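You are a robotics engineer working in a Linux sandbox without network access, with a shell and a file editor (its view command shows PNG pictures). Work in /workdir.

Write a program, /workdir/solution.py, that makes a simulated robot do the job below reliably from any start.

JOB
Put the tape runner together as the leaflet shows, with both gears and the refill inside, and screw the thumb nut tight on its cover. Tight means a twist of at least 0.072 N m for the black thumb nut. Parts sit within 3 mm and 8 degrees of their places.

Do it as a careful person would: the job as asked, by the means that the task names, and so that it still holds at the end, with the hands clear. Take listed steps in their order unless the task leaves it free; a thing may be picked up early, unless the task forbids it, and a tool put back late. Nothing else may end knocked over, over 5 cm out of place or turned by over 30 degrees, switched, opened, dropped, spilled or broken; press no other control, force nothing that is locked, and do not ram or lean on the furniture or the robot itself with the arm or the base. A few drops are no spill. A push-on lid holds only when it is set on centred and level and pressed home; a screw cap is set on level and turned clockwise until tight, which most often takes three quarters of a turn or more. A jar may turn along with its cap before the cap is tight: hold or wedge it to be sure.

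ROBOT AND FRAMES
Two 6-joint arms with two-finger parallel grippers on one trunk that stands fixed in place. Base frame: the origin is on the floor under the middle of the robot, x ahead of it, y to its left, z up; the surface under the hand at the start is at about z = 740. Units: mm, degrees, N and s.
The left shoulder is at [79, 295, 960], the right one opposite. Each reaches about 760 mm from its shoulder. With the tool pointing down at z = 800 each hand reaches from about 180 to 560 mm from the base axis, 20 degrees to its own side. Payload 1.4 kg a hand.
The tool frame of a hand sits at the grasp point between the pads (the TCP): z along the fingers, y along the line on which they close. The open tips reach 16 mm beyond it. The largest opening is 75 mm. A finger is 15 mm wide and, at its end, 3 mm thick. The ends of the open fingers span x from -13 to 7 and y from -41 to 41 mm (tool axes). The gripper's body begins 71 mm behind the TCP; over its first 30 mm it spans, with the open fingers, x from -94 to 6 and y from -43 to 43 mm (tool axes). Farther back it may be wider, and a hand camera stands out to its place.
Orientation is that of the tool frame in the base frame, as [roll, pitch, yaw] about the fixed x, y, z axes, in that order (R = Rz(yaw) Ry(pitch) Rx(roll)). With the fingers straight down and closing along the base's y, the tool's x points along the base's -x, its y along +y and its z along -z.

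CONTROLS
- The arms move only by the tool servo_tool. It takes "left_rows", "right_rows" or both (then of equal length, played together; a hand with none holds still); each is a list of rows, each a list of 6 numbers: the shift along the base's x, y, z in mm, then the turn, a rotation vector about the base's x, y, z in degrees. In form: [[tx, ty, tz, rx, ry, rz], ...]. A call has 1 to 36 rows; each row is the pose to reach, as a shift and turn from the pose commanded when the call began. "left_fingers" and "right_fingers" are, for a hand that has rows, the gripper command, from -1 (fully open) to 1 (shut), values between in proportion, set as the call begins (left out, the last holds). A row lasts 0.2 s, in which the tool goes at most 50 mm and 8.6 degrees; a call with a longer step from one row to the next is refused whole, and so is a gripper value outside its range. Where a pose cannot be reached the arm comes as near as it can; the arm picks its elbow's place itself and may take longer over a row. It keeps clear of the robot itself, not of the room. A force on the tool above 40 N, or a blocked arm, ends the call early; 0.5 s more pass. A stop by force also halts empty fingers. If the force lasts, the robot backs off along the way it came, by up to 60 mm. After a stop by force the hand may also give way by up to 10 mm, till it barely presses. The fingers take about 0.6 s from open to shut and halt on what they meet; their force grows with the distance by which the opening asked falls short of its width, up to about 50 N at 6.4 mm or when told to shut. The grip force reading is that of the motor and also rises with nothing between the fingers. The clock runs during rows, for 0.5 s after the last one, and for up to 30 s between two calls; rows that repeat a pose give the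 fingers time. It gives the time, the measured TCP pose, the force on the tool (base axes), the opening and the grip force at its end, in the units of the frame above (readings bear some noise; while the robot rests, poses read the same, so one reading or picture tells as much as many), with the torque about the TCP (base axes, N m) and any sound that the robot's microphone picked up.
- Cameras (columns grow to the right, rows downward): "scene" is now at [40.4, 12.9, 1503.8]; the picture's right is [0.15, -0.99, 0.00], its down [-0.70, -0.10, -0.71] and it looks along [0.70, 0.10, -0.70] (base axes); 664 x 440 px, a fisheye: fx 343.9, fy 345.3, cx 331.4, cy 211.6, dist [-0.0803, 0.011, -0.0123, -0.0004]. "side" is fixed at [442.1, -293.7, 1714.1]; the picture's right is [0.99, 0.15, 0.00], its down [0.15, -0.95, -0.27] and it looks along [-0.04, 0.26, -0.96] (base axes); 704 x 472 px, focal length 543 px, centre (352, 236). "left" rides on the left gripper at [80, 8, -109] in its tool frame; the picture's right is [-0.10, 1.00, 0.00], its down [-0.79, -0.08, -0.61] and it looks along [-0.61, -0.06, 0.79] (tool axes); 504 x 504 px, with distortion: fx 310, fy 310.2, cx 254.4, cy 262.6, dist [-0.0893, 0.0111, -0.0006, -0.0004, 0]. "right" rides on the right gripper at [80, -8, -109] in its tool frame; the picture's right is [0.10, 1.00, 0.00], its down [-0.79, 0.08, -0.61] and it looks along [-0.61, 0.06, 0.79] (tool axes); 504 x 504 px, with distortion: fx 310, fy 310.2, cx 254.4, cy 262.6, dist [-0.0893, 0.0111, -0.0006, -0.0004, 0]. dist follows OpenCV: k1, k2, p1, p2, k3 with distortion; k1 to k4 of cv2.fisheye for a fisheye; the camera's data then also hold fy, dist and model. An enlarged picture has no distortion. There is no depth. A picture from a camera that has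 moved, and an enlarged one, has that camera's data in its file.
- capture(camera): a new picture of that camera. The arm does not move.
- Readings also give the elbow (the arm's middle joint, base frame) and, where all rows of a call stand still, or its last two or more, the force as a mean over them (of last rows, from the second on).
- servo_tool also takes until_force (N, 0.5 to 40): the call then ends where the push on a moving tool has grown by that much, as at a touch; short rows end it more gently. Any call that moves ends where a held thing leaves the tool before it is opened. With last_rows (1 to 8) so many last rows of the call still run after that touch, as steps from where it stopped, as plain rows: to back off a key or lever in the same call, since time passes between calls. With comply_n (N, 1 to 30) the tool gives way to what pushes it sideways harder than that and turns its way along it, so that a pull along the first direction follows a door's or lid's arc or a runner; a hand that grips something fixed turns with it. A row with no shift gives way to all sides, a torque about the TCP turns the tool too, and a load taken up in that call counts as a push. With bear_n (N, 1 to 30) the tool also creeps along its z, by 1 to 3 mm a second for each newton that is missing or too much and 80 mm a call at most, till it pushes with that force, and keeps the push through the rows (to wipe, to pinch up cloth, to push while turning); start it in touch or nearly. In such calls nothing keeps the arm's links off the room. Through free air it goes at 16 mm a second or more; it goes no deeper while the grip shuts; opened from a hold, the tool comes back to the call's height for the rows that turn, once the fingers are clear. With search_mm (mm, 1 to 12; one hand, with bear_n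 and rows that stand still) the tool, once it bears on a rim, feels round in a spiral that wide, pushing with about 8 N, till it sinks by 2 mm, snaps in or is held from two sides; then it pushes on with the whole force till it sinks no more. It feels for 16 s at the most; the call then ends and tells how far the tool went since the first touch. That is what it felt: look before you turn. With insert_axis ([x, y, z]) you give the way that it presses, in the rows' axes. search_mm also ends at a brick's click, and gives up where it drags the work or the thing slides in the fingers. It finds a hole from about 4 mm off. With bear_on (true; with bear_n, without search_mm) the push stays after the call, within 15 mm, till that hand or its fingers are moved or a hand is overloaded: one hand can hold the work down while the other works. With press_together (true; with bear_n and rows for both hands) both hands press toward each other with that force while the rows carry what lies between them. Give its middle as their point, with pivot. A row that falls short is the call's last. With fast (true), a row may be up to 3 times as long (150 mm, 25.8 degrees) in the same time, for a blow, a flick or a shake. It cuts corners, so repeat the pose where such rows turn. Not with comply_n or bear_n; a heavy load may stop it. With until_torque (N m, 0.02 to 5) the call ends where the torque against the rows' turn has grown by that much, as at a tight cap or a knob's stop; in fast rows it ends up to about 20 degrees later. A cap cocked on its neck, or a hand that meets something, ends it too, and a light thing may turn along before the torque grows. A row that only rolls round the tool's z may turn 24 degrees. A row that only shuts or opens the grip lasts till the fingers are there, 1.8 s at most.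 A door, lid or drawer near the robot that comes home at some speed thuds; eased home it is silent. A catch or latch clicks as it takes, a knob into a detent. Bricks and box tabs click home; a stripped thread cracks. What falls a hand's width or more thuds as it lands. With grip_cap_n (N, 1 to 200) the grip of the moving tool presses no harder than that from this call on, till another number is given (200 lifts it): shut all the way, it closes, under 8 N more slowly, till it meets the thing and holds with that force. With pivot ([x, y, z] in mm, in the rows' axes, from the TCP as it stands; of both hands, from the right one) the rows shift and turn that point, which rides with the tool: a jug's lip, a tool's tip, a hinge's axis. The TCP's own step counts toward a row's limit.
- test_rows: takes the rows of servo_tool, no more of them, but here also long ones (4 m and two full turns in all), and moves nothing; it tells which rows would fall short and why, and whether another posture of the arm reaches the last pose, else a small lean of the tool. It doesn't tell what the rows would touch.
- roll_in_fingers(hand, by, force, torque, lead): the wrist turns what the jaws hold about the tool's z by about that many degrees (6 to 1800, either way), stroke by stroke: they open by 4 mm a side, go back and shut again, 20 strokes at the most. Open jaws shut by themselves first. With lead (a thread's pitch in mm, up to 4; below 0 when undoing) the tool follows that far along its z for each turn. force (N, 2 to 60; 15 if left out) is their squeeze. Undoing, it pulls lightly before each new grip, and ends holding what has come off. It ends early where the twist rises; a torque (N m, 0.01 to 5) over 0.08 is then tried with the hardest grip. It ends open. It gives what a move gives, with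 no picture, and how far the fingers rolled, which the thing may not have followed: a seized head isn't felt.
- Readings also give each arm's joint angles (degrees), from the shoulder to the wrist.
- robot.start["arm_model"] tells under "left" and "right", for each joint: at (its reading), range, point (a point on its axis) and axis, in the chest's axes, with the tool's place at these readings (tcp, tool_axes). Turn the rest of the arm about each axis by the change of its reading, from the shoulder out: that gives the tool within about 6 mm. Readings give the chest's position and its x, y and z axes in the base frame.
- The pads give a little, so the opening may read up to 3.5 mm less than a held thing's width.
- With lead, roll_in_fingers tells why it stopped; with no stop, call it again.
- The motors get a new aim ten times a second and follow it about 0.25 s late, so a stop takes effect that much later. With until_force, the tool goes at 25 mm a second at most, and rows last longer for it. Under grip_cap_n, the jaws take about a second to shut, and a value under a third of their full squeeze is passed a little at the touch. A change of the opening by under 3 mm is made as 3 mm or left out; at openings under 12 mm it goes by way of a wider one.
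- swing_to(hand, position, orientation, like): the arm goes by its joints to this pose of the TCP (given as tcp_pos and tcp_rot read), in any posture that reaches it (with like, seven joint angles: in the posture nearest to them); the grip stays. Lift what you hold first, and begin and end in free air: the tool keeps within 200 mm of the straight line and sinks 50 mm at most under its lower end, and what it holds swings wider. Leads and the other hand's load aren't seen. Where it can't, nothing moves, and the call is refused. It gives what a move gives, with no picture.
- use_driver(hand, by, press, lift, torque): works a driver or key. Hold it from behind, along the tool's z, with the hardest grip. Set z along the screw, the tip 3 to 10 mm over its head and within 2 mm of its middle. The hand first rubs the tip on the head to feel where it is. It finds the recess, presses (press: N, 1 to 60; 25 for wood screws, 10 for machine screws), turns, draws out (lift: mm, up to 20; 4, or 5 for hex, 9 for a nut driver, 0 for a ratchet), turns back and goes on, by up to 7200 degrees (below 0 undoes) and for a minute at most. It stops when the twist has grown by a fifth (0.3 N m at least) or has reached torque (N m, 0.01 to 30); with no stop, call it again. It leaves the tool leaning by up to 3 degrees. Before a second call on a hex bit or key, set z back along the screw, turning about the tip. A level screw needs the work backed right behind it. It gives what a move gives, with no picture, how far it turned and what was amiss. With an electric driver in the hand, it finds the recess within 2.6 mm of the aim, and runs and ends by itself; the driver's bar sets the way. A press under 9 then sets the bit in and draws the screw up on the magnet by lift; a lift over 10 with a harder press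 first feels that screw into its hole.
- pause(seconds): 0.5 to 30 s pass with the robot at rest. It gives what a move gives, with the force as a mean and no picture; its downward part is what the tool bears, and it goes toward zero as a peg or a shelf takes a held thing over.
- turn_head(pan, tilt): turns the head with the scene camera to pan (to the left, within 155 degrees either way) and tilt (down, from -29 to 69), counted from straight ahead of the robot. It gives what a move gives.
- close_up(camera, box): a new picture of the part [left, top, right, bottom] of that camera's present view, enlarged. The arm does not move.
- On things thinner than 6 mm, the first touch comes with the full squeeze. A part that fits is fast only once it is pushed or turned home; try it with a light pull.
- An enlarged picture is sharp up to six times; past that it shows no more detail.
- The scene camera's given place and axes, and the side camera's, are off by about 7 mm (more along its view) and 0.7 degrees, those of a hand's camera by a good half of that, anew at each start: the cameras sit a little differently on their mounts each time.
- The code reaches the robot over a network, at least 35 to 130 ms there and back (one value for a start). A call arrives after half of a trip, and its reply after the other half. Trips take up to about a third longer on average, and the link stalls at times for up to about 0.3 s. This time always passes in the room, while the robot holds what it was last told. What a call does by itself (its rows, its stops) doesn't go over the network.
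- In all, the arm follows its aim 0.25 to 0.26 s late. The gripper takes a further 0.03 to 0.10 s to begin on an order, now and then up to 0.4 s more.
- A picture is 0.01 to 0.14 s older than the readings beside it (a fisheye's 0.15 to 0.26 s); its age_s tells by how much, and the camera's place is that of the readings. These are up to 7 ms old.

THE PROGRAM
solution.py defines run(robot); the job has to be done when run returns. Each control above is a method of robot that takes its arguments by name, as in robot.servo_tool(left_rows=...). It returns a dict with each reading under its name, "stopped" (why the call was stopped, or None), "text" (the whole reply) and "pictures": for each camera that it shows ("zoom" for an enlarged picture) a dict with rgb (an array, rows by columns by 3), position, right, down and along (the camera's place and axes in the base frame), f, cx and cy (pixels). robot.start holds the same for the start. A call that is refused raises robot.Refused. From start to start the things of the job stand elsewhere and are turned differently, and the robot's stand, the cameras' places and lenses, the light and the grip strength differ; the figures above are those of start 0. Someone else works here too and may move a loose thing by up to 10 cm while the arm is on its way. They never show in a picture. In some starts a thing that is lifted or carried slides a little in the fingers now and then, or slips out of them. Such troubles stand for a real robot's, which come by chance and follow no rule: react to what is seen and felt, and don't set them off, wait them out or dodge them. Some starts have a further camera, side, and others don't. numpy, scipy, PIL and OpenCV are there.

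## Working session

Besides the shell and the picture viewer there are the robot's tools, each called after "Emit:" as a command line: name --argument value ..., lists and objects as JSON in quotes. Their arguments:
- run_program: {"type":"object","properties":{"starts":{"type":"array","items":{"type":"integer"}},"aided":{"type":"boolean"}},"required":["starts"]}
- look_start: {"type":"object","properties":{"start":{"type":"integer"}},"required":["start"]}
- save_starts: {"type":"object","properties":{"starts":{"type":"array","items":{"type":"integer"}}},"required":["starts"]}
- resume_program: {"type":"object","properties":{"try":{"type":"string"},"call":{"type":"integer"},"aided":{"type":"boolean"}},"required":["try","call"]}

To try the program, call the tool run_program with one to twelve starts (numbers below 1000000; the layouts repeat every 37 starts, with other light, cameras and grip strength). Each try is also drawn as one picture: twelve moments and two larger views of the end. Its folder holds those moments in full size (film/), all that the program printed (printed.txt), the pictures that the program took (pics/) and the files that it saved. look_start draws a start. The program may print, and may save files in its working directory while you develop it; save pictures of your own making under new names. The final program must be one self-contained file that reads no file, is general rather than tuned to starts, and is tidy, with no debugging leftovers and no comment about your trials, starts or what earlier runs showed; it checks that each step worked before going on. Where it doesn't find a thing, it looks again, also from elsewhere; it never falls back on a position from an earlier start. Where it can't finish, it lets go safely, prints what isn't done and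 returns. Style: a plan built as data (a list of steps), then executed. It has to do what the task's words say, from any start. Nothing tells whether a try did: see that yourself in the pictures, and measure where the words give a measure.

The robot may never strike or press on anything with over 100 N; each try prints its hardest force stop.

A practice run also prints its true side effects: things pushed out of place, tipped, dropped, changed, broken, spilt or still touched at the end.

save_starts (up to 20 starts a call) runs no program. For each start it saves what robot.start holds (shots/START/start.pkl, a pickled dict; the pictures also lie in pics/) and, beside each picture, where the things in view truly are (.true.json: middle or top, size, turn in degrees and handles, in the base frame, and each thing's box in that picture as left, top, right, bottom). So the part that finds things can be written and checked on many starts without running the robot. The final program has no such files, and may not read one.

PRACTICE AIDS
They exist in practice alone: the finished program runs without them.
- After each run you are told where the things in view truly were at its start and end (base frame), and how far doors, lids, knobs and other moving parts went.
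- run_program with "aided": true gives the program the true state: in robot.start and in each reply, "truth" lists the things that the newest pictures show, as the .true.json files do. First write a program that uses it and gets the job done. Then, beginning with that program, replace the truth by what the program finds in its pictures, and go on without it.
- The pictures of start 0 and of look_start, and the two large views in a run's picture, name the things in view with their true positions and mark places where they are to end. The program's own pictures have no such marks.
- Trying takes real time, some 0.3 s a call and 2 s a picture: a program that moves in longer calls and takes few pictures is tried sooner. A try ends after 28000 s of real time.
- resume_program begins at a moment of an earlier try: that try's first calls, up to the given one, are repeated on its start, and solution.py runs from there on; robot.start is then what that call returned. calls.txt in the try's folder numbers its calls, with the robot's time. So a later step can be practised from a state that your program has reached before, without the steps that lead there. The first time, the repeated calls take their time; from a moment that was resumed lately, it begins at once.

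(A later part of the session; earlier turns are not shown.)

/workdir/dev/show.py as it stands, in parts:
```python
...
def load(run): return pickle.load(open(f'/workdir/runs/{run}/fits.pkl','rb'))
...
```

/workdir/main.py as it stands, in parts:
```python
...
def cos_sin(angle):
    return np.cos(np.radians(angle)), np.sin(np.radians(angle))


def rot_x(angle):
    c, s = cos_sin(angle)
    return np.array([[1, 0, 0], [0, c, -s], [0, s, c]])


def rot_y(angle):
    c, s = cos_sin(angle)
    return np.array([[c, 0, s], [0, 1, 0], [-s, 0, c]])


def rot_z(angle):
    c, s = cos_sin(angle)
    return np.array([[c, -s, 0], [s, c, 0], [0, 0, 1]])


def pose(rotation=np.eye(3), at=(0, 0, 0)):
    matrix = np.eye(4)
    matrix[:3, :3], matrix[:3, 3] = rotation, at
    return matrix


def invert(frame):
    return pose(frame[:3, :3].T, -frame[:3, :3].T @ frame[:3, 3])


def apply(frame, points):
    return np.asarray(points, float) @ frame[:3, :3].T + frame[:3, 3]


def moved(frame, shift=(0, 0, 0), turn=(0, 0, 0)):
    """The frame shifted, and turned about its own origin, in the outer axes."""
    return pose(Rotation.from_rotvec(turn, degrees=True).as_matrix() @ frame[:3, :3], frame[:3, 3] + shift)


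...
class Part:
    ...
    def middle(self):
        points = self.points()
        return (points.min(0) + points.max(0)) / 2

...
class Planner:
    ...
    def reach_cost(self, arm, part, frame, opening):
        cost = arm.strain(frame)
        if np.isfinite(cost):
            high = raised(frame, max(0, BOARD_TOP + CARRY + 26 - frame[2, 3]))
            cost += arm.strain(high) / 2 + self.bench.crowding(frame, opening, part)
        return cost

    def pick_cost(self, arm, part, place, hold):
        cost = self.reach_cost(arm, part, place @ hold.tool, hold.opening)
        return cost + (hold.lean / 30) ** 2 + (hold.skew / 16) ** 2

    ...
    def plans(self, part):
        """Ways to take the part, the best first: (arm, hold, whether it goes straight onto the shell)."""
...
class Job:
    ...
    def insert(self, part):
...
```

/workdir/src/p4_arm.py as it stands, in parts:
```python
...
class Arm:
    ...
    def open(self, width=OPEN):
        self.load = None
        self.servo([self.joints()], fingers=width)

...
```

```bash
cd /workdir; cat src/p3_vision.py; cat dev/s.py dev/replay3.py dev/d.sh
```

```text
# ------------------------------------------------------------------------------- vision

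def camera_pose(data):
    return pose(np.column_stack([data["right"], data["down"], data["along"]]), data["position"])


def raw_pixels(lens, camera, points):
    """Where points show in a camera's plain, distorted picture."""
    seen = apply(invert(camera), points)
    plane = seen[:, :2] / np.maximum(seen[:, 2:], 1)
    radius = np.linalg.norm(plane, axis=1, keepdims=True) + 1e-9
    k = lens.get("dist", (0, 0, 0, 0))
    if lens.get("model") == "fisheye":
        angle = np.arctan(radius)
        plane *= angle / radius * (1 + sum(k[i] * angle ** (2 * i + 2) for i in range(4)))
    else:
        plane *= 1 + k[0] * radius ** 2 + k[1] * radius ** 4
    return plane * [lens["f"], lens.get("fy", lens["f"])] + [lens["cx"], lens["cy"]]


def box_round(lens, camera, points):
    """A square box inside the plain picture that holds the points."""
    pixels, size = raw_pixels(lens, camera, points), np.array(lens["rgb"].shape[1::-1])
    side = int(np.clip(np.ptp(pixels, axis=0).max(), size[0] / 6, size.min()))
    corner = np.clip((pixels.min(0) + pixels.max(0) - side) / 2, 0, size - side).astype(int)
    return [int(value) for value in (*corner, *(corner + side))]


def logarithm(colours):
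    """Colours on a scale where differences between channels do not depend on the light."""
    return 100 * np.log(colours + 12)


class Picture:
    """An enlarged picture, with its camera's pose and a mask of what is hidden."""

    def __init__(self, data, camera):
        self.camera, self.f, self.centre = camera, data["f"], np.array([data["cx"], data["cy"]])
        self.plain = cv2.GaussianBlur(data["rgb"].astype(np.float32), (0, 0), .8)
        self.size = np.array(self.plain.shape[1::-1])
        self.hidden = np.zeros(self.plain.shape[:2], np.uint8)

    def project(self, points):
        seen = apply(invert(self.camera), points)
        return seen[..., :2] / np.maximum(seen[..., 2:], 1) * self.f + self.centre

    def sample(self, grid):
        return cv2.remap(self.plain, grid.astype(np.float32), None, cv2.INTER_LINEAR, borderMode=cv2.BORDER_REPLICATE)

    def map(self, cells):
        """The logarithms of the colours at these points, and which of them are in view."""
        pixels = self.project(cells)
        at = np.clip(pixels, 0, self.size - 1).astype(int)
        return logarithm(self.sample(pixels)), (np.abs(pixels - at).max(-1) < 1) & (self.hidden[at[..., 1], at[..., 0]] == 0)

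    def hide(self, hulls, margin=1.2):
        """Leave out of all fits what lies behind these convex point sets."""
        for points in hulls:
            outline = cv2.convexHull(np.clip(self.project(points), -2e4, 2e4).astype(np.int32))
            depth = apply(invert(self.camera), points)[:, 2].max()
            cv2.fillConvexPoly(self.hidden, outline, 1)
            cv2.polylines(self.hidden, [outline], True, 1, max(1, int(2 * margin * self.f / depth)))
        return self


class Outline:
    """The visible edge samples of a part at some pose, as they lie in a picture."""

    def __init__(self, part, picture, place, faint=True):
        rows, mixes = part.edges(apply(invert(place), picture.camera[:3, 3]))
        pixels = picture.project(apply(place, rows[:, :3]))
        keep = ((pixels > 4) & (pixels < picture.size - 5)).all(1) & (faint | (mixes != MIX_INDEX["any"]))
        keep[keep] = picture.hidden[pixels[keep, 1].astype(int), pixels[keep, 0].astype(int)] == 0
        rows, self.mixes, self.pixels = rows[keep], mixes[keep], pixels[keep]
        self.picture, self.points, self.share = picture, rows[:, :3], keep.mean()
        outward, along = (100 * (picture.project(apply(place, self.points + .01 * rows[:, k:k + 3])) - self.pixels)
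                          for k in (3, 6))
        scale = np.linalg.norm(along, axis=1, keepdims=True)
        self.tangents = along / scale
        self.normals = self.tangents[:, ::-1] * [1, -1]
        self.normals *= np.sign((outward * self.normals).sum(1, keepdims=True))
        self.teeth = rows[:, 11:] * scale

    def match(self, reach, by_hue=False):
        """For each sample, how far along its normal the picture's edge lies, and how clear it is."""
        step = max(1, reach / 14)
        count = int(np.ceil(reach / step)) + 2
        offsets = np.arange(-count, count + 1) * step
        spread = self.tangents * np.where(self.teeth > 0, self.teeth, 2)
        grid = (self.pixels[:, None, None] + self.normals[:, None, None] * offsets[:, None, None]
                + spread[:, None, None] * np.linspace(-1, 1, 9)[:, None]).reshape(len(spread), -1, 2)
        colours = self.picture.sample(grid)
        if by_hue:
            colours = np.where(IS_HUE[self.mixes, None, None], logarithm(colours), colours)
        values = np.einsum("ijk,ik->ij", colours, MIX_WEIGHTS[self.mixes]).reshape(len(spread), -1, 9)
        values = np.where(self.teeth > 0, values.max(2), values.mean(2))
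        drop = values[:, :-2] - values[:, 2:]
        drop = np.where(self.mixes[:, None] == MIX_INDEX["any"], np.abs(drop), drop)
        before, here, after, offsets = drop[:, :-2], drop[:, 1:-1], drop[:, 2:], offsets[2:-2]
        peaks = np.where((here >= before) & (here >= after), here, 0)
        best = np.arange(len(spread)), np.argmax(peaks * np.exp(-.5 * (offsets / (.8 * reach)) ** 2), 1)
        bend = np.minimum(before[best] - 2 * here[best] + after[best], -1e-6)
        fine = np.clip(.5 * (before[best] - after[best]) / bend, -.6, .6)
        return offsets[best[1]] + fine * step, np.clip((peaks[best] - 3) / 12, 0, 1)


def align(part, picture, place, reach, turns=(0,)):
    """Shift the part across the view, and turn it, to where its colours agree best."""
    soft = cv2.GaussianBlur(picture.plain, (0, 0), 2)
    mixed = np.where(IS_HUE, logarithm(soft) @ MIX_WEIGHTS.T, soft @ MIX_WEIGHTS.T)
    depth = apply(invert(picture.camera), place[:3, 3])[2]
    steps = np.arange(-int(reach * picture.f / depth / 4), int(reach * picture.f / depth / 4) + 1) * 4
    shifts = np.stack(np.meshgrid(steps, steps), -1).reshape(-1, 1, 2)
    best_score, best = -np.inf, place
    for turn in turns:
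        turned = place @ pose(rot_z(turn))
        outline = Outline(part, picture, turned, faint=False)
        if len(outline.pixels) < 20:
            continue
        some = slice(None, None, max(1, len(outline.pixels) // 80))
        sides = []
        for side in (-4, 4):
            at = np.clip((outline.pixels + side * outline.normals)[some].astype(int) + shifts, 0, picture.size - 1)
            sides.append(mixed[at[..., 1], at[..., 0], outline.mixes[some]])
        scores = np.clip(sides[0] - sides[1], -25, 40).mean(1)
        if scores.max() > best_score:
            shift = picture.camera[:3, :2] @ shifts[scores.argmax(), 0] * depth / picture.f
            best_score, best = scores.max(), moved(turned, shift)
    return best


def trust(shift, turn, axes=np.eye(3)):
    """Weights of a prior pose that is unsure by this much along and about the given axes."""
    return block_diag(*(axes / np.square(spread) @ axes.T for spread in (shift, turn)))


def refine(part, picture, place, prior, stiffness, reaches=(20, 14, 10, 6, 6, 4, 3, 3)):
    """Fit the part's pose to the picture's edges; returns it with the share of edges that were met."""
    for reach in reaches:
        outline = Outline(part, picture, place, faint=reach < 5)
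        if len(outline.pixels) < 20:
            return prior, 0
        offsets, clarity = outline.match(reach, by_hue=reach >= 5)
        found = outline.pixels + outline.normals * offsets[:, None]
        worth = np.where(outline.mixes == MIX_INDEX["any"], .25, 1)
        for narrowing in (1, .7, .5, .4, .35):
            points = apply(place, outline.points)
            seen = apply(invert(picture.camera), points)
            slope = np.c_[outline.normals, -(outline.normals * seen[:, :2]).sum(1) / seen[:, 2]]
            slope = (slope * picture.f / seen[:, 2:]) @ picture.camera[:3, :3].T
            jacobian = np.c_[slope, np.radians(np.cross(points - place[:3, 3], slope))]
            misses = ((found - picture.project(points)) * outline.normals).sum(1)
            weights = worth * clarity / (1 + (misses / (reach * narrowing + .3)) ** 2) ** 2 / (reach + 1) ** 2
            step = np.linalg.solve(jacobian.T @ (jacobian * weights[:, None]) + stiffness,
                                   jacobian.T @ (weights * misses) + stiffness @ difference(prior, place))
            place = moved(place, step[:3], step[3:])
    return place, float(np.average(clarity * (np.abs(misses) < 1.5), weights=worth))


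def best_of(fits):
    return max(fits, key=lambda fit: fit[1], default=(None, 0))


def better(likely, unlikely):
    return unlikely if unlikely[1] > likely[1] + .18 else likely


def fit_near(part, picture, prior, stiffness):
    """The best fit of a part that is expected within a few millimetres of the prior."""
    fits = [refine(part, picture, prior, prior, stiffness, (14, 10, 6, 6, 4, 3, 3))]
    for shift in [(0, 0)] + list(arc(0, 1.6, 6)[:, :2]):
        if best_of(fits)[1] < .88:
            fits.append(refine(part, picture, moved(prior, (*shift, 0)), prior, stiffness, (6, 5, 4, 3, 3)))
    return best_of(fits)


def search(part, picture, guesses, reach, stiffness, turns=(0,)):
    """The best fit that grows from any of the guessed poses."""
    fits = []
    for guess in guesses:
        start = align(part, picture, guess, reach, turns)
        fits.append(refine(part, picture, start, pose(start[:3, :3], guess[:3, 3]), stiffness))
    return best_of(fits)


def standing_out(logs, colour):
    """A map that is high where the picture has a part's colour."""
    r, g, b = np.moveaxis(logs, -1, 0)
    return {"red": r - np.maximum(g, b), "blue": b - np.maximum(r, g), "teal": np.minimum(g, b) - r,
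            "yellow": 2 * np.minimum(r, g) - r - b, "black": -np.maximum(np.maximum(r, g), b)}[colour]


def blobs(top_view, part, allowed, count):
    """Cells of a top view, 1 mm each, where a patch of the part's colour and size lies."""
    reach = int(part.radius * 1.3 + 10)
    radii = np.hypot(*np.mgrid[-reach:reach + 1, -reach:reach + 1])
    inner, outer = radii < .85 * part.radius, (radii > 1.3 * part.radius + 2) & (radii <= reach)
    kernel = (inner / inner.sum() - outer / outer.sum()).astype(np.float32)
    colour = standing_out(top_view, part.colour)
    score = np.where(allowed, cv2.filter2D(np.maximum(colour, np.median(colour)), -1, kernel), 0)
    cells, least = [], max(8, .4 * score.max())
    while len(cells) < count and score.max() > least:
        row, column = np.unravel_index(score.argmax(), score.shape)
        cells.append((row, column))
        cv2.circle(score, (int(column), int(row)), int(2.2 * part.radius), 0, -1)
    return cells


def finger_tip(picture, expected):
    """The pixel at the top of the dark finger whose flank passes the expected points."""
    grey = picture.plain.mean(2)
    on_finger = np.clip(picture.project(expected), 0, picture.size - 1).astype(int)
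    shade = grey[on_finger[:, 1], on_finger[:, 0]]
    dark, backdrop = shade.min(), np.median(grey[:len(grey) // 6])
    if backdrop < 1.5 * dark:
        return None
    _, labels = cv2.connectedComponents((grey < dark + .45 * (backdrop - dark)).astype(np.uint8))
    column, row = on_finger[shade.argmin()]
    rows, columns = np.nonzero(labels == labels[row, column])
    top = rows <= rows.min() + .2 * picture.f / 140
    return np.array([columns[top].mean(), rows.min() - .5]) if rows.min() > 2 else None


"""s.py pattern: one-line-per-event digest of runs"""
import sys,glob,re
for r in sorted(glob.glob('/workdir/runs/'+sys.argv[1]+'*')):
    out=[];lo=None;tw=None
    try: F=open(r+'/dbg.txt')
    except: continue
    for l in F:
        m=re.match(r'\[(\d+)\]\s*(.*)',l)
        if not m:
            if 'Error' in l: out.append('!!'+l.strip())
            continue
        n,t=int(m[1]),m[2]
        if t.startswith('STATE'): out.append(f'OK@{n}\n     ');screw='start the thumb' in t
        elif t.startswith('TROUBLE'): out.append(f'[{n}]!{t[8:]}!')
        elif t.startswith('STOP'): out.append(f'[{n}]STOP({t[5:90]})')
        elif t.startswith('SOUND'): out.append(f'[{n}]{t[6:70]}')
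        elif t.startswith('lower ->'): out.append(f'lower{n-lo}{t[9]}')
        elif t.startswith('lower'): lo=n
        elif t.startswith('cradle'): out.append('CRADLE')
        elif t.startswith('press_nose'): out.append('NOSE')
        elif t.startswith('lay_down'): out.append('laydown')
        elif t.startswith('pick ['): out.append('pick-'+re.search(r"'(\w+)",t)[1])
        elif t.startswith('HOLD') and not screw: out.append(t[5:])
        elif t.startswith('shut') and not screw: out.append('w'+t[5:])
        elif t.startswith('NUT'): out.append(re.sub(r'NUT h=(\S+) q=0?(\S+).*',r'\1/\2',t))
        elif t.startswith('SCREW'): out.append('S'+t[6]+re.sub(r'\D+','/',t[7:]))
        elif t.startswith('TAKES') and 'False' in t: out.append(t)
        elif t.startswith('twist'):
            tw=t.split()[1]
            if '(4,)' in t: out.append('tw'+tw)
        elif t.startswith('TIGHT'): out.append('TIGHT-'+t.split()[-1])
        elif t.startswith('SURVEY') and not t.endswith('[]') or t.startswith('SCAN'): out.append(t)
        elif t.startswith('END'): out.append(f'END {n} {t[4:]}')
        elif t.startswith('prepare'): screw=False
        else: screw=globals().get('screw',False)
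    print(r.split('/')[-1],' '.join(out))
import sys,time;sys.path.insert(0,'/workdir/dev')
from show import *
np.set_printoptions(precision=1,suppress=True)
D=load('029_start4');ims=[]
b=M.Bench(None,[]);st=pickle.load(open('/workdir/runs/028_start4/state_337.pkl','rb'));b.board=st['board'];b.shell=st['shell']
for f in D['fits']:
    pic=picture(D,f);t=time.time()
    if f['n']==387:
        r=M.search(M.COVER,pic,[f['a'][0]],6,f['a'][1],(-3,0,3));part=M.COVER
    elif f['n'] in(427,430,433):
        rough=f['a'][0][0];part=M.NUT;r=M.search(part,pic,[rough]+b.resting_poses(part,rough),*f['a'][1:])
    else: continue
    print(f['n'],round(r[1],2),r[0][:3,3],M.tilt_of(r[0]),time.time()-t);ims.append(draw(part,pic,r[0]))
sheet(ims)
#!/bin/sh
# d.sh run [from-pattern]: compact log
r=$(ls -d /workdir/runs/$1* | tail -1)
sed -n "/${2:-STATE find}/,\$p" $r/dbg.txt | grep -v "nudge" | sed 's/| true mid-est/| T/; s/  */ /g' | cut -c1-${3:-150}
```

```bash
cd /workdir; python3 dev/s.py 034; for s in 3 9 25; do echo == $s; tail -22 runs/034_start$s/dbg.txt | grep -v nudge | cut -c1-190; done
```

```text
034_start0 OK@81
      pick-red l1/0 w13.1 lower20T OK@133
      pick-blue r0/20 w10.7 lower12T OK@177
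      pick-refill l-31/0 w36.7 lower16T OK@226
      pick-cover l-36/43 w55.1 laydown pick-cover l-14/0 w53.6 lower14T OK@296
      pick-thumb l3/0 w20.7 lower15T Sl/130/0 4.8/.76 5.0/.89 OK@346
      Sl/180/0 4.9/.87 4.8/.89 4.4/.88 4.0/.88 3.6/.86 3.2/.87 2.7/.85 2.6/.82 1.8/.83 tw0.198 tw0.195 tw0.100 1.8/.78 1.4/.79 1.0/.78 tw0.177 0.5/.76 tw0.307 TIGHT-0.060 0.6/.75 OK@563
      END 566 t=1336
034_start14 OK@66
      pick-red l2/0 w12.4 lower34T OK@131
      pick-blue l-149/14 w10.8 lower26T OK@190
      pick-refill l-12/38 w36.8 [206]STOP(stopped in row 6 (left hand): the held thing left the tool; the commanded pose is now) [206]!the refill slipped out of the fingers! pick-refill l-6/27 w36.8 laydown pick-refill l-93/10 w36.8 [259]STOP(stopped in row 5 (left hand): the held thing left the tool; the commanded pose is now) [259]!the refill slipped out of the fingers! pick-refill l-89/10 w36.8 lower24T OK@331
      pick-cover r21/20 w53.6 laydown pick-cover l30/10 w53.6 lower9T OK@400
      pick-thumb l-36/20 w20.6 lower12T Sl/130/18 5.1/.70 4.9/.89 OK@450
      Sl/180/10 5.2/.86 4.8/.85 4.6/.80 4.3/.80 3.6/.81 2.9/.73 2.3/.77 2.3/.72 1.6/.70 1.2/.68 1.0/.70 0.9/.70 0.2/.66 tw0.295 TIGHT-0.065 0.1/.71 OK@664
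      END 667 t=1495
034_start17 OK@66
      pick-red l0/0 w12.4 laydown pick-red l-29/0 w12.4 lower20T OK@142
      pick-blue l1/10 w10.8 lower19T OK@197
      [200]!the refill is not where it was seen! pick-refill l-26/20 w36.8 laydown pick-refill l-119/0 w36.8 lower17T OK@277
      pick-cover r-39/15 w53.6 lower9T OK@327
      pick-thumb l-45/20 w20.7 lower8T Sl/130/18 5.2/.87 5.1/.82 OK@379
      Sl/180/10 5.0/.91 4.8/.87 4.1/.80 3.7/.84 3.4/.80 3.1/.89 2.8/.85 1.8/.76 1.9/.75 1.3/.81 1.4/.81 0.9/.78 tw0.098 -0.1/.63 tw0.208 tw0.265 TIGHT-0.065 -0.1/.67 OK@606
      END 609 t=1348
034_start22 OK@65
      pick-red r-2/0 w12.5 lower16T OK@113
      pick-blue r-0/0 w10.6 lower17T OK@164
      pick-refill l-1/19 w36.9 laydown pick-refill r-61/0 w36.9 lower11T OK@241
      pick-cover l-42/30 w53.6 laydown pick-cover r-31/0 w53.6 lower19T [331]!the cover is not in its place! pick-cover r90/0 w53.6 lower21T [388]!the cover is not in its place! pick-cover r90/0 w53.6 lower16T OK@442
      pick-thumb r2/10 w20.5 lower9T Sr/130/10 2.0/.37 0.3/.48 OK@491
      CRADLE lower45F 5.0/.98 CRADLE lower13T 5.0/.96 Sr/180/10 4.5/.83 4.4/.65 4.0/.71 4.0/.65 3.3/.64 3.2/.66 3.0/.66 2.5/.71 1.7/.60 1.8/.64 1.5/.62 1.1/.64 0.2/.53 tw0.265 TIGHT-0.070 -0.0/.60 OK@803
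      END 806 t=1985
034_start25 OK@61
      pick-red l0/20 w12.9 lower23T OK@119
      pick-blue l-149/22 w10.8 lower13T OK@168
      pick-refill [171]!no hand can take the refill where it lies! pick-refill [176]!no hand can take the refill where it lies! pick-refill [181]!no hand can take the refill where it lies! pick-refill [186]!no hand can take the refill where it lies! END 190 t=210
034_start3 OK@62
      pick-red l31/14 w13.2 lower22T OK@119
      pick-blue l-1/20 w10.6 lower25T OK@178
      pick-refill l99/14 w36.7 lower9T OK@221
      pick-cover [228]!no hand can take the cover where it lies! pick-cover [233]!no hand can take the cover where it lies! pick-cover [238]!no hand can take the cover where it lies! pick-cover [243]!no hand can take the cover where it lies! END 247 t=287
034_start5 OK@63
      pick-red l45/0 w12.6 lower20T OK@117
      pick-blue [131]!the blue gear has been moved! pick-blue l-60/14 w10.7 lower19T OK@194
      pick-refill l101/0 w36.3 lower18T OK@243
      pick-cover [262]!the fingers did not get round the cover! pick-cover l-54/45 w55.9 laydown pick-cover l59/0 w53.3 lower18T OK@344
      pick-thumb l6/10 w20.7 lower13T Sl/130/10 4.9/.91 5.0/.93 OK@394
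      Sl/180/10 5.0/.87 4.7/.82 4.5/.86 3.9/.83 3.5/.83 2.9/.85 2.5/.84 2.2/.79 1.9/.77 1.4/.79 1.2/.73 0.9/.72 0.3/.68 tw0.277 TIGHT-0.075 0.3/.66 OK@613
      END 617 t=1261
034_start9 OK@68
      pick-red l30/0 w12.9 lower22T OK@123
      pick-blue [131]!no hand can take the blue gear where it lies! pick-blue [136]!no hand can take the blue gear where it lies! pick-blue [142]!no hand can take the blue gear where it lies! pick-blue [148]!no hand can take the blue gear where it lies! END 152 t=179
== 3
[233]   plans 0 []
[233] TROUBLE no hand can take the cover where it lies
[233] recover [] t=276
[235] insert ['cover'] t=277
[235] fetch ['cover'] t=277
[235] locate ['cover'] t=277
[235]   plans 0 []
[238]   inspect cover q=0.99 [631.4 -32.  746.1] yaw -98.1 tilt 12.1 | true mid-est [ 7.7 12.6 -0.5] yaw -97.0 tilt 12
[238] pick ['cover'] t=279
[238]   plans 0 []
[238] TROUBLE no hand can take the cover where it lies
[238] recover [] t=280
[240] insert ['cover'] t=281
[240] fetch ['cover'] t=281
[240] locate ['cover'] t=281
[240]   plans 0 []
[243]   inspect cover q=0.98 [631.5 -32.3 746.9] yaw -98.2 tilt 12.3 | true mid-est [ 7.6 12.9 -1.4] yaw -97.0 tilt 12
[243] pick ['cover'] t=283
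[243]   plans 0 []
[243] TROUBLE no hand can take the cover where it lies
[243] recover [] t=284
[247] END t=287
== 9
[136] recover [] t=167
[138] insert ['blue gear'] t=168
[138] fetch ['blue gear'] t=168
[138] locate ['blue gear'] t=168
[138]   plans 1 [('left', -165, 50, 0, False)]
[141]   inspect blue gear q=0.89 [257.2 -66.8 746.3] yaw -7.8 tilt 31.3 | true mid-est [ 2.4 -7.3 -0.3] yaw -66.0 tilt 32
[141] pick ['blue gear'] t=170
[141]   plans 1 [('left', -165, 50, 0, False)]
[142]   TEST left hand would fall short: row 19, 20 (row 19: the arm would meet the robot's body; short by 4.0 mm and 0.0 degrees; another posture of the arm reaches the last pose)
[142] TROUBLE no hand can take the blue gear where it lies
[142] recover [] t=171
[144] insert ['blue gear'] t=172
[144] fetch ['blue gear'] t=172
[144] locate ['blue gear'] t=172
[144]   plans 1 [('left', -165, 50, 0, False)]
[147]   inspect blue gear q=0.91 [257.2 -66.9 746.4] yaw -9.4 tilt 31.4 | true mid-est [ 2.4 -7.2 -0.3] yaw -66.0 tilt 32
[147] pick ['blue gear'] t=175
[147]   plans 1 [('left', -165, 50, 0, False)]
[148]   TEST left hand would fall short: row 20 (row 20: the arm would meet the robot's body; short by 29.0 mm and 0.0 degrees; another posture of the arm reaches the last pose)
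[148] TROUBLE no hand can take the blue gear where it lies
[148] recover [] t=176
[152] END t=179
== 25
[176]   plans 0 []
[176] TROUBLE no hand can take the refill where it lies
[176] recover [] t=198
[178] insert ['refill'] t=199
[178] fetch ['refill'] t=199
[178] locate ['refill'] t=199
[178]   plans 0 []
[181]   inspect refill q=0.86 [639.9 155.4 746.8] yaw 87.9 tilt 24.3 | true mid-est [-7.2  2.8  0.3] yaw 87.0 tilt 24
[181] pick ['refill'] t=202
[181]   plans 0 []
[181] TROUBLE no hand can take the refill where it lies
[181] recover [] t=202
[183] insert ['refill'] t=203
[183] fetch ['refill'] t=203
[183] locate ['refill'] t=203
[183]   plans 0 []
[186]   inspect refill q=0.89 [640.1 155.1 746.6] yaw 87.8 tilt 24.0 | true mid-est [-7.5  3.   0.6] yaw 87.0 tilt 24
[186] pick ['refill'] t=205
[186]   plans 0 []
[186] TROUBLE no hand can take the refill where it lies
[186] recover [] t=206
[190] END t=210
```

```bash
cd /workdir; cat dev/show.py; ls dev; python3 dev/show.py 034_start3 238; cp v/f.png v/a.png; python3 dev/show.py 034_start9 141; cp v/f.png v/b.png; python3 dev/show.py 034_start25 181; cp v/f.png v/c.png; python3 -c "
import cv2,numpy as np
ims=[cv2.imread('/workdir/v/%s.png'%k) for k in 'abc'];print([i.shape for i in ims])
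ims=[cv2.resize(i[:, :i.shape[0]],(500,500)) for i in ims];cv2.imwrite('/workdir/v/f.png',np.hstack(ims))"
```

```text
"""show.py run [filter...]: overlay sheet of logged fits"""
import sys,pickle,glob;sys.path.insert(0,'/workdir')
import numpy as np,cv2,main as M
PARTS={p.name:p for p in (M.SHELL,M.RED_GEAR,M.BLUE_GEAR,M.REFILL,M.COVER,M.NUT)}
def load(run): return pickle.load(open(f'/workdir/runs/{run}/fits.pkl','rb'))
def picture(D,f):
    p=D['pics'][f['n']];rgb=cv2.imdecode(p['png'],1);pic=M.Picture(dict(p['data'],rgb=rgb),p['camera']);pic.rgb=rgb;pic.truth=p['truth']
    pic.hidden=np.unpackbits(f['hidden'])[:pic.hidden.size].reshape(pic.hidden.shape);return pic
def draw(part,pic,place,text='',size=400):
    im=pic.rgb.copy();cs,_=cv2.findContours(pic.hidden,cv2.RETR_LIST,cv2.CHAIN_APPROX_SIMPLE);cv2.drawContours(im,cs,-1,(0,160,255),1)
    o=M.Outline(part,pic,place)
    if len(o.pixels):
        d,w=o.match(3)
        for p,dd,ww in zip(o.pixels,d,w): cv2.circle(im,tuple(np.round(p*8).astype(int)),11,(0,255,0) if abs(dd)<1.5 and ww>.3 else (255,0,255),-1,cv2.LINE_AA,3)
    im=cv2.resize(im,(size,size),interpolation=cv2.INTER_AREA);cv2.putText(im,text,(3,14),0,.5,(0,0,0),3);cv2.putText(im,text,(3,14),0,.5,(255,255,255),1);return im
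def sheet(ims,path='/workdir/v/f.png',n=4):
    h=ims[0].shape[0];n=min(n,len(ims));S=np.zeros((h*((len(ims)+n-1)//n),h*n,3),np.uint8)
    for k,i in enumerate(ims): S[h*(k//n):h*(k//n+1),h*(k%n):h*(k%n+1)]=i
    cv2.imwrite(path,S[...,::-1])
if __name__=='__main__':
    ims=[]
    for a in sys.argv[1:]:
        if '_start' in a: D=load(a);continue
        for f in D['fits']:
            if a==str(f['n']) or (not a.isdigit() and all(x in f['who']+' '+f['part'] for x in a.split(','))):
                ims.append(draw(PARTS[f['part']],picture(D,f),f['r'][0],f"{f['n']} {f['who']} {f['r'][1]:.2f}"))
    sheet(ims[:16])
__pycache__
a10.py
a7.py
a7b.py
a7c.py
a7d.py
a7e.py
a7f.py
a8.py
a9.py
b1.py
b2.py
base.py
bundle.py
d.sh
dbg.py
drift.py
drift2.py
geo.py
geo_shell.py
kp.py
lag1.py
lows.py
models.py
nsheet.py
nut1.py
nut2.py
nut3.py
nut4.py
nut5.py
nut6.py
nut7.py
play.py
range.py
replay.py
replay2.py
replay3.py
s.py
scale.py
show.py
src_v019
src_v028
t1.py
topview.py
tr.py
vis.py
zerr.py
[(400, 400, 3), (400, 400, 3), (400, 400, 3)]
```

View /workdir/v/f.png

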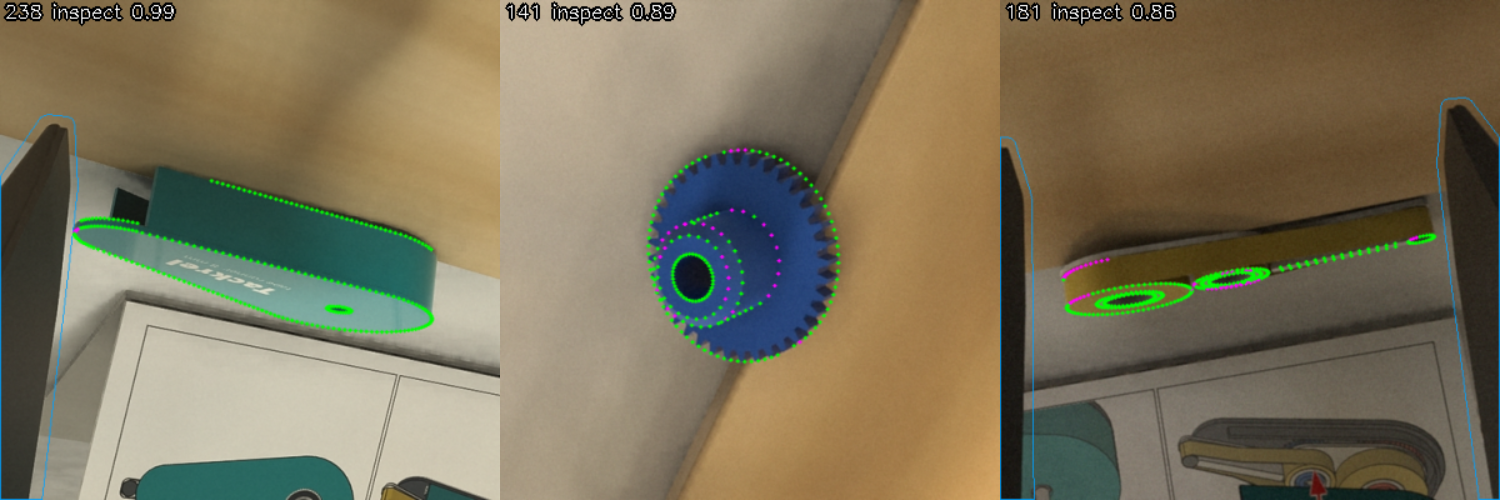

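```bash
cd /workdir; ls shots/3 shots/3/pics; python3 -c "
import json
for t in json.load(open('shots/3/pics/000_scene.true.json')): print(t)" | cut -c1-330; cat dev/range.py | head -30
```

```text
shots/3:
pics
start.pkl

shots/3/pics:
000_left.json
000_left.png
000_left.true.json
000_right.json
000_right.png
000_right.true.json
000_scene.json
000_scene.png
000_scene.true.json
000_side.json
000_side.png
000_side.true.json
time_s
things
import sys,pickle,json,glob;sys.path.insert(0,'/workdir')
import numpy as np, main as M
st=pickle.load(open('shots/0/start.pkl','rb'))
class R: start=st
link=M.Link(R);arms=[M.Arm(link,n) for n in('left','right')]
sh=set()
for i in range(37):
    for f in glob.glob(f'shots/{i}/pics/000_scene.true.json'):
        d=json.load(open(f));d=d if isinstance(d,list) else d['things']
        for t in d:
            if t['name']=='grey runner shell':
                c=np.array(t['centre'][:2])-28*np.array(M.cos_sin(t['yaw']));sh.add((round(c[0]/10)*10,round(c[1]/10)*10))
for s in sorted(sh):
    out=[]
    for arm in arms:
        o=[]
        for lean in (0,10,20,30):
            ok=[]
            for yaw in range(-180,180,3):
                rot=M.rot_z(yaw)@M.rot_y(-lean)@M.DOWN
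                T=M.pose(rot,np.array([*s,749+19.8+4])-rot@[1,0,16])
                ok.append(np.isfinite(arm.strain(T)) and np.isfinite(arm.strain(M.raised(T,25))))
            best=run=0
            for k in ok*2:
                run=run+1 if k else 0;best=max(best,run)
            o.append(best*3)
        out.append(f'{arm.name} {o}')
    print(s,*out)
```

```bash
cd /workdir; python3 -c "
import json
for t in json.load(open('shots/3/pics/000_scene.true.json'))['things']: print(t)" | cut -c1-260
python3 - <<'E'
import json
for i in range(37):
    T={}
    for c in ('side','left','right','scene'):
        try:
            for t in json.load(open(f'/workdir/shots/{i}/pics/000_{c}.true.json'))['things']: T[t['name']]=t
        except FileNotFoundError: pass
    o=[]
    for n,k in (('grey runner shell','S'),('large red gear','r'),('small blue gear','b'),('tape refill','f'),('teal runner cover','c'),('black thumb nut','n')):
        t=T.get(n)
        if t is None: o.append(k+'?');continue
        c=t['centre'];o.append(f"{k}{c[0]:.0f},{c[1]:.0f}"+(f"y{t['yaw']:.0f}" if k in 'Sfc' else '')+(f"/{t['tilt']}" if t['tilt'] else ''))
    print(i,' '.join(o))
E
```

```text
{'name': 'large red gear', 'centre': [411.0, 149.0, 756.0], 'size': [37.0, 37.0, 14.0], 'yaw': -66.0, 'tilt': 0, 'foot_top_z': [749.0, 763.0], 'box': [210, 209, 227, 223]}
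{'name': 'small blue gear', 'centre': [369.0, -105.0, 756.0], 'size': [23.0, 23.0, 14.0], 'yaw': 102.0, 'tilt': 0, 'foot_top_z': [749.0, 763.0], 'box': [318, 195, 328, 205]}
{'name': 'tape refill', 'centre': [544.0, 303.0, 752.0], 'size': [109.0, 38.0, 10.0], 'yaw': 99.0, 'tilt': 7, 'foot_top_z': [740.0, 763.0], 'box': [146, 176, 178, 199]}
{'name': 'teal runner cover', 'centre': [637.0, -47.0, 755.0], 'size': [110.0, 54.0, 18.0], 'yaw': -97.0, 'tilt': 12, 'foot_top_z': [740.0, 770.0], 'box': [253, 114, 293, 133]}
{'name': 'black thumb nut', 'centre': [427.0, 4.0, 754.0], 'size': [22.0, 22.0, 10.0], 'yaw': 170.0, 'tilt': 0, 'foot_top_z': [749.0, 759.0], 'box': [268, 187, 277, 196]}
{'name': 'runner parts board', 'centre': [495.0, 30.0, 747.0], 'size': [500.0, 260.0, 15.0], 'yaw': -90.0, 'tilt': 0, 'foot_top_z': [740.0, 755.0], 'box': [171, 111, 369, 251]}
{'name': 'grey runner shell', 'centre': [530.0, 26.0, 762.0], 'size': [110.0, 54.0, 27.0], 'yaw': -90.0, 'tilt': 0, 'foot_top_z': [749.0, 776.0], 'box': [235, 153, 277, 174]}
{'name': 'foam sticker f', 'centre': [640.0, -473.0, 754.0], 'size': [29.0, 40.0, 7.0], 'yaw': -90.0, 'tilt': 0, 'foot_top_z': [751.0, 758.0], 'box': [406, 84, 418, 96]}
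{'name': 'red foam heart', 'centre': [637.0, -539.0, 754.0], 'size': [44.0, 31.0, 6.0], 'yaw': -90.0, 'tilt': 0, 'foot_top_z': [751.0, 758.0], 'box': [425, 81, 437, 91]}
{'name': 'foam sticker o', 'centre': [640.0, -605.0, 754.0], 'size': [33.0, 40.0, 7.0], 'yaw': -90.0, 'tilt': 0, 'foot_top_z': [751.0, 758.0], 'box': [444, 78, 455, 89]}
0 S462,75y-45 r368,25 b534,-192 f367,210y-31 c621,55y-71/13 n300,65
1 S430,76y-90 r359,141 b397,-254 f549,152y-96 c510,-111y-55 n313,59
2 S430,-24y-90 r361,-93 b241,-42 f494,204y169 c517,-174y-59 n309,18
3 S530,26y-90 r411,149 b369,-105 f544,303y99/7 c637,-47y-97/12 n427,4
4 S530,76y-90 r416,164 b388,13 f556,297y114 c622,-13y-110 n538,-35
5 S480,26y-90 r399,-74 b309,77/43 f560,223y111 c586,71y87/15 n367,76
6 S430,26y-90 r322,101 b252,13/24 f456,157y-120 c528,-100y110/14 n368,46
7 S480,76y-90 r407,15 b318,-60 f564,206y130 c588,44y-92/13 n394,110
8 S380,76y-90 r260,-14 b229,-134 f437,314y-15 c459,-43y-4 n306,131
9 S430,-74y-90 r297,-158 b256,-74/32 f501,165y172 c455,-287y-176 n347,-144
10 S? r521,-74 b370,2 f538,234y-156 c630,-180y74/12 n446,87
11 S430,126y-90 r365,195 b266,131 f497,262y127 c489,-59y160 n392,42
12 S480,-24y-90 r412,-50 b452,-300 f499,215y-151 c557,-253y-74 n446,-120
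13 S530,126y-90 r460,75 b396,-1 f608,359y109 c596,-103y-14 n407,77
14 S530,76y-90 r415,186 b354,-44 f553,356y158/20 c583,-47y21 n473,59
15 S530,-24y-90 r410,95 b390,-288 f621,132y92 c572,-240y34 n462,-31
16 S380,76y-90 r306,28 b223,-104 f394,209y153 c457,-55y98 n263,130
17 S480,26y-90 r386,13 b494,178 f496,297y156/12 c524,-222y151/13 n477,-83
18 S530,76y-90 r409,130 b428,-72 f654,296y92 c637,-42y96/13 n443,43
19 S530,-24y-90 r447,2 b427,-277/36 f575,196y53 c624,-95y-88/21 n425,64
20 S430,-24y-90 r353,4 b273,1 f499,220y-16 c530,-212y69/17 n310,-80
21 S480,126y-90 r428,226 b440,-97 f558,268y-101 c552,-96y-44 n419,62
22 S480,-74y-90 r405,-48 b427,-302 f501,200y177/15 c551,83y139 n371,-118
23 S480,126y-90 r368,162 b449,-176 f517,279y90 c554,-120y-52 n424,176
24 S530,-24y-90 r534,88 b327,-82 f559,248y133/9 c602,-71y91 n434,19
25 S530,26y-90 r429,-19 b358,-148/36 f636,194y87/24 c589,-180y83 n407,134
26 S530,126y-90 r454,184 b359,139/48 f617,253y-5 c560,-2y0 n462,114
27 S480,76y-90 r473,-22 b384,-146 f562,96y-73 c545,-146y19 n360,7
28 S430,-24y-90 r322,-50 b383,-260 f471,161y-59 c450,-228y80 n371,13
29 S430,-24y-90 r387,69 b375,-332 f537,268y-83 c467,-226y-73 n348,-14
30 S430,-74y-90 r305,-44 b364,-293 f557,-62y-91 c455,-312y-117 n359,-27
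31 S430,26y-90 r418,-86 b226,47 f457,260y-95 c513,-99y88 n356,26
32 S530,76y-90 r402,133 b340,93 f592,274y-107 c588,-125y123 n512,166
33 S480,126y-90 r351,231 b373,-19 f553,151y-99 c537,-3y139 n417,125
34 S480,76y-90 r468,-21 b320,-187 f519,331y152 c584,64y77/18 n375,143
35 S430,26y-90 r353,16 b375,-266 f502,243y-172 c508,-131y118 n325,-34
36 S530,126y-90 r416,231 b376,-113 f600,367y63 c609,-97y159 n491,28
```

```bash
cd /workdir; cat > dev/plan37.py <<'E'
"""plan37.py [layouts]: best plan costs for the true poses"""
import sys,pickle,json,time;sys.path.insert(0,'/workdir')
import numpy as np, main as M
np.set_printoptions(precision=1,suppress=True)
N={'large red gear':M.RED_GEAR,'small blue gear':M.BLUE_GEAR,'tape refill':M.REFILL,'teal runner cover':M.COVER,'black thumb nut':M.NUT}
def truth(i):
    T={}
    for c in ('side','left','right','scene'):
        try:
            for t in json.load(open(f'/workdir/shots/{i}/pics/000_{c}.true.json'))['things']: T[t['name']]=t
        except FileNotFoundError: pass
    return T
def bench(i):
    T=truth(i)
    class R: start=pickle.load(open(f'/workdir/shots/{i}/start.pkl','rb'))
    job=M.Job(R);b=job.bench
    s=T.get('grey runner shell') or dict(centre=[530,26,762],yaw=-90)
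    b.board=b.shell=M.pose(M.rot_z(s['yaw']),(*(np.array(s['centre'][:2])-28*np.array(M.cos_sin(s['yaw']))),749))
    for n,p in N.items():
        t=T[n];P=M.pose(M.rot_z(t['yaw']),t['centre'])
        if t['tilt']:
            loc=M.apply(M.invert(b.board),t['centre'])[:2]-M.BOARD_MIDDLE;ax=np.argmax(abs(loc)-M.BOARD_HALF)
            P=M.moved(P,turn=np.cross([0,0,1],b.board[:3,ax]*np.sign(loc[ax]))*t['tilt'])
        b.places[p]=P@M.pose(at=-p.middle())
    return job
if __name__=='__main__':
    for i in map(int,sys.argv[1:]) if sys.argv[1:] else range(37):
        job=bench(i);b=job.bench;o=[]
        for p in N.values():
            t=time.time();pl=job.planner.plans(p);t=time.time()-t
            if pl:
                a,h,d=pl[0];o.append(f"{p.name[0:3]}:{len(pl)}{a.name[0]}{'D' if d else 's'}{h.lean}/{h.skew}={job.planner.pick_cost(a,p,b.places[p],h):.0f}"+(f"({t:.0f}s)" if t>8 else ''))
            else: o.append(f"{p.name[0:3]}:NONE")
            b.fitted.append(p);del b.places[p]
        print(i,' '.join(o),flush=True)
E
(python3 dev/plan37.py $(seq 0 18) > /tmp/p1.txt & python3 dev/plan37.py $(seq 19 36) > /tmp/p2.txt; wait); cat /tmp/p1.txt /tmp/p2.txt
```

```text
0 red:140lD0/0=0 blu:48rD20/0=0 ref:6lD0/0=0 cov:6ls40/25=9 thu:121lD0/0=0
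1 red:120lD0/0=0 blu:73rD-14/0=0 ref:NONE cov:12rD20/0=1 thu:128lD0/0=0
2 red:158lD0/0=0 blu:89rD0/0=0 ref:13ls10/0=0 cov:16rD0/0=0 thu:147rD10/0=0
3 red:91lD-14/0=0 blu:65lD20/0=0 ref:10lD20/0=1 cov:1rs50/-42=15 thu:70lD20/0=0
4 red:99lD0/0=0 blu:113lD0/0=0 ref:5lD10/-10=1 cov:7rs50/-8=3 thu:38rs20/0=0
5 red:126lD0/0=0 blu:37rD-14/0=0 ref:2lD0/-10=2 cov:4ls50/25=7 thu:114lD10/0=0
6 red:163lD0/0=0 blu:5lD-14/0=2 ref:20lD0/0=0 cov:12rs40/25=5 thu:148lD0/0=0
7 red:111lD0/0=0 blu:139lD0/0=0 ref:14ls20/0=0 cov:4ls50/25=7 thu:95lD0/0=0
8 red:126lD0/0=0 blu:39lD0/0=0 ref:15lD0/0=0 cov:12lD10/0=0 thu:131lD0/0=0
9 red:122rD0/0=0 blu:1ls50/0=19 ref:12ls20/0=0 cov:15rD0/0=0 thu:114rD0/0=0
10 red:37rD30/0=1 blu:80lD20/0=0 ref:12ls20/0=0 cov:4rs50/-25=5 thu:61lD20/0=0
11 red:94lD0/0=0 blu:82lD0/0=0 ref:6lD0/0=0 cov:18rs10/0=0 thu:114lD0/0=0
12 red:155lD0/0=0 blu:90rD10/0=0 ref:14ls10/0=0 cov:10rD20/0=1 thu:74rD20/0=0
13 red:93lD0/0=0 blu:97lD10/0=0 ref:11ls40/10=2 cov:14rs20/0=1 thu:73lD10/0=0
14 red:94lD0/0=0 blu:33lD0/0=0 ref:13ls20/0=0 cov:12rs20/0=1 thu:68lD10/0=0
15 red:98lD20/0=0 blu:41rD20/0=0 ref:6ls50/10=4 cov:12rs10/0=0 thu:90lD20/0=0
16 red:173lD0/0=0 blu:36lD0/0=1 ref:4lD0/-10=0 cov:5rD10/8=0 thu:94lD0/0=1
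17 red:136lD0/0=0 blu:88lD10/0=0 ref:3lD0/-10=1 cov:8rD20/-8=1 thu:61lD30/0=1
18 red:100lD0/0=0 blu:87lD-14/0=0 ref:2ls40/40=11 cov:NONE thu:71lD10/0=0
19 red:93lD20/0=0 blu:39rD20/0=0 ref:7lD30/0=1 cov:NONE thu:91lD20/0=0
20 red:173lD0/0=0 blu:140rD0/0=0 ref:15lD0/0=0 cov:12rs30/-8=2 thu:138lD10/0=0
21 red:92lD0/0=0 blu:56lD20/0=0 ref:22lD0/0=0 cov:18rs-14/0=0 thu:98lD0/0=0
22 red:134rD0/0=0 blu:87rD0/0=0 ref:3ls10/40=6 cov:12ls30/0=1 thu:105rD10/0=0
23 red:93lD0/0=0 blu:33rD30/0=1 ref:28lD0/0=0 cov:15rs0/0=0 thu:97lD0/0=0
24 red:49lD20/0=0 blu:82rD20/0=0 ref:12ls20/0=0 cov:8rs50/-8=3 thu:95lD20/0=0
25 red:86lD-14/0=0 blu:29lD20/0=0 ref:NONE cov:12rs-14/0=0 thu:61lD20/0=0
26 red:94lD0/0=0 blu:12lD-14/0=3 ref:12lD20/0=0 cov:8lD30/0=1 thu:73lD10/0=0
27 red:84lD0/0=1 blu:82lD20/0=0 ref:14lD20/0=0 cov:12rs10/0=0 thu:100lD0/0=0
28 red:170lD0/0=0 blu:83rD0/0=0 ref:15lD0/0=0 cov:10rD0/0=0 thu:148rD10/0=0
29 red:163lD0/0=0 blu:79rD0/0=0 ref:17lD0/0=0 cov:18rD0/0=0 thu:147rD10/0=0
30 red:168rD0/0=0 blu:76rD0/0=0 ref:13rs30/-10=5 cov:19rD0/0=0 thu:149rD0/0=0
31 red:128rD0/0=0 blu:55rD0/0=0 ref:20lD0/0=0 cov:3rD10/8=1 thu:149lD0/0=0
32 red:101lD0/0=0 blu:112lD0/0=0 ref:14ls-14/0=1 cov:11rs40/8=2 thu:61lD10/0=0
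33 red:82lD0/0=0 blu:111lD0/0=0 ref:25lD0/0=0 cov:13ls30/0=1 thu:99lD0/0=0
34 red:86lD0/0=0 blu:46lD20/0=1 ref:4lD10/-10=1 cov:3rs50/-25=6 thu:89lD0/0=0
35 red:176lD0/0=0 blu:81rD0/0=0 ref:14ls20/0=0 cov:12rD10/0=0 thu:141lD0/0=0
36 red:91lD0/0=0 blu:70lD0/0=1 ref:12lD20/0=0 cov:12rs40/0=2 thu:60lD10/0=0
```

```bash
cd /workdir; cat > dev/explore.py <<'E'
import sys;sys.path.insert(0,'/workdir/dev')
from plan37 import *
import itertools
def real(job,path):
    st=pickle.load(open(path,'rb'));b=job.bench;b.board=st['board'];b.shell=st['shell']
    for a,d in zip(job.arms,st['arms']): a.__dict__.update({k:d[k] for k in('zero','mount','base')})
def cands(part):
    if part.round: G=[(0,part.grip_width,part.grip_floor,range(0,180,15),(0,))]
    elif part is M.COVER: G=[(0,53.7,7,(0,15,-15,30,-30,42,-42),(0,7,-7,14,-14)),(69.9,25.5,11,(0,15,-15,30,-30,42,-42),(0,10,-10,20,-20,30,-30))]
    else: G=[(0,36.9,4.3,(0,10,-10,25,40),(0,8,-8)),(86.3,7.3,3,(0,15,-15,30,-30,45,-45,60,-60),(0,15,-15,30,-30))]
    for x,w,floor,skews,rolls in G:
        for end,skew,lean,roll in itertools.product((0,180),skews,(-40,-28,-14,0,10,20,30,40,48),rolls):
            R=M.rot_z(end+skew)@M.rot_x(roll)@M.rot_y(-lean)@M.DOWN
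            tip=np.array([1+max(lean,0)/12,0,16]);low=min(R[2]@([xx,0,16]-tip) for xx in(-4.5,7))
            yield (x,end,skew,lean,roll),M.pose(R,[x,0,floor-low]-R@tip),w+14+abs(skew)/3*(not part.round)
for i,p in ((1,M.REFILL),(3,M.COVER),(9,M.BLUE_GEAR),(18,M.COVER),(18,M.REFILL),(19,M.COVER),(22,M.REFILL),(25,M.REFILL),(6,M.COVER),(5,M.COVER),(30,M.REFILL),(6,M.BLUE_GEAR)):
    job=bench(i);b=job.bench;res=[]
    for q in N.values():
        if q is p: break
        b.fitted.append(q);del b.places[q]
    for arm in job.arms:
        for key,tool,op in cands(p):
            c=job.planner.reach_cost(arm,p,b.places[p]@tool,min(op,75))
            if np.isfinite(c): res.append((c+(key[3]/30)**2+(key[2]/25)**2*(not p.round)+(key[4]/12)**2,c,arm.name[0],key))
    print(i,p.name,len(res))
    for x in sorted({r[3][0] for r in res}):
        rr=sorted(r for r in res if r[3][0]==x);print('    x',x,len(rr),' '.join(f"{r[2]}{r[3][1:]}={r[1]:.1f}".replace(' ','') for r in rr[:5]))
E
python3 dev/explore.py
```

```text
1 refill 28
    x 86.3 28 l(180,0,0,0)=0.5 l(0,0,20,0)=0.2 l(0,15,20,0)=0.0 l(180,0,-14,0)=0.6 l(0,0,30,0)=0.1
3 cover 34
    x 0 1 r(180,-42,48,-7)=6.0
    x 69.9 33 r(180,-30,48,-10)=0.0 r(180,-15,40,-20)=0.1 r(180,-15,48,-10)=1.5 r(180,-42,48,0)=0.0 r(180,-15,48,-20)=0.0
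9 blue gear 27
    x 0 27 r(0,120,-28,0)=0.3 r(0,105,-28,0)=0.6 l(0,75,-40,0)=0.0 l(0,90,-40,0)=0.0 r(0,60,-40,0)=0.0
18 cover 15
    x 0 3 r(0,-42,48,-14)=0.3 r(0,-30,48,-14)=2.0 r(0,-42,48,-7)=3.1
    x 69.9 12 l(180,30,48,20)=0.3 l(180,15,48,20)=1.5 r(0,-30,48,-20)=0.8 r(0,-42,48,-20)=0.3 l(180,0,48,30)=0.0
18 refill 12
    x 0 2 l(180,40,40,0)=2.6 l(180,40,48,0)=2.5
    x 86.3 10 l(180,45,40,0)=0.4 l(0,-45,40,0)=0.4 l(180,45,48,0)=0.2 l(180,60,40,0)=0.0 l(0,-60,30,0)=0.9
19 cover 27
    x 0 1 r(180,-42,48,-14)=1.8
    x 69.9 26 r(180,-30,48,-20)=0.0 r(180,-42,48,-10)=1.0 r(180,-42,48,-20)=0.0 r(180,-15,40,-30)=0.0 r(0,-15,-40,20)=3.5
22 refill 151
    x 0 29 l(180,0,10,8)=0.0 l(180,-10,10,8)=0.0 l(180,10,10,8)=0.0 l(180,0,20,8)=0.0 l(180,-10,20,8)=0.0
    x 86.3 122 l(180,0,0,0)=0.0 l(180,0,10,0)=0.0 l(180,0,20,0)=0.0 l(180,-15,10,0)=0.0 l(180,15,10,0)=0.0
25 refill 0
6 cover 419
    x 0 122 r(0,0,0,-14)=0.5 r(0,15,-28,-7)=0.4 r(0,0,10,-14)=0.5 r(0,15,-14,-14)=0.1 r(180,0,20,14)=0.4
    x 69.9 297 r(180,-15,-14,10)=0.2 r(180,-15,-28,10)=0.0 r(0,-15,20,-10)=0.5 r(0,-15,30,-10)=0.0 l(180,15,40,0)=0.0
5 cover 86
    x 0 22 l(180,30,40,14)=0.0 l(180,15,48,14)=0.3 l(180,15,40,14)=1.1 l(180,30,48,7)=0.3 r(0,-15,48,-14)=0.8
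    x 69.9 64 l(180,15,48,10)=0.0 l(0,0,-14,-20)=0.7 l(180,30,40,10)=0.0 l(0,0,-28,-20)=0.4 l(180,30,48,0)=0.0
30 refill 48
    x 0 13 r(180,-10,30,0)=3.6 r(180,0,40,0)=3.4 r(180,-10,40,0)=3.3 l(0,10,40,0)=3.4 l(0,0,48,0)=4.4
    x 86.3 35 r(0,0,-14,0)=0.8 r(180,0,20,0)=1.1 r(180,0,30,0)=0.6 r(180,-15,20,0)=0.9 r(180,-15,30,0)=0.8
6 blue gear 38
    x 0 38 l(0,60,-28,0)=0.0 l(0,75,-28,0)=0.0 l(0,90,-28,0)=0.0 l(0,105,-28,0)=0.0 r(0,75,-28,0)=0.0
```

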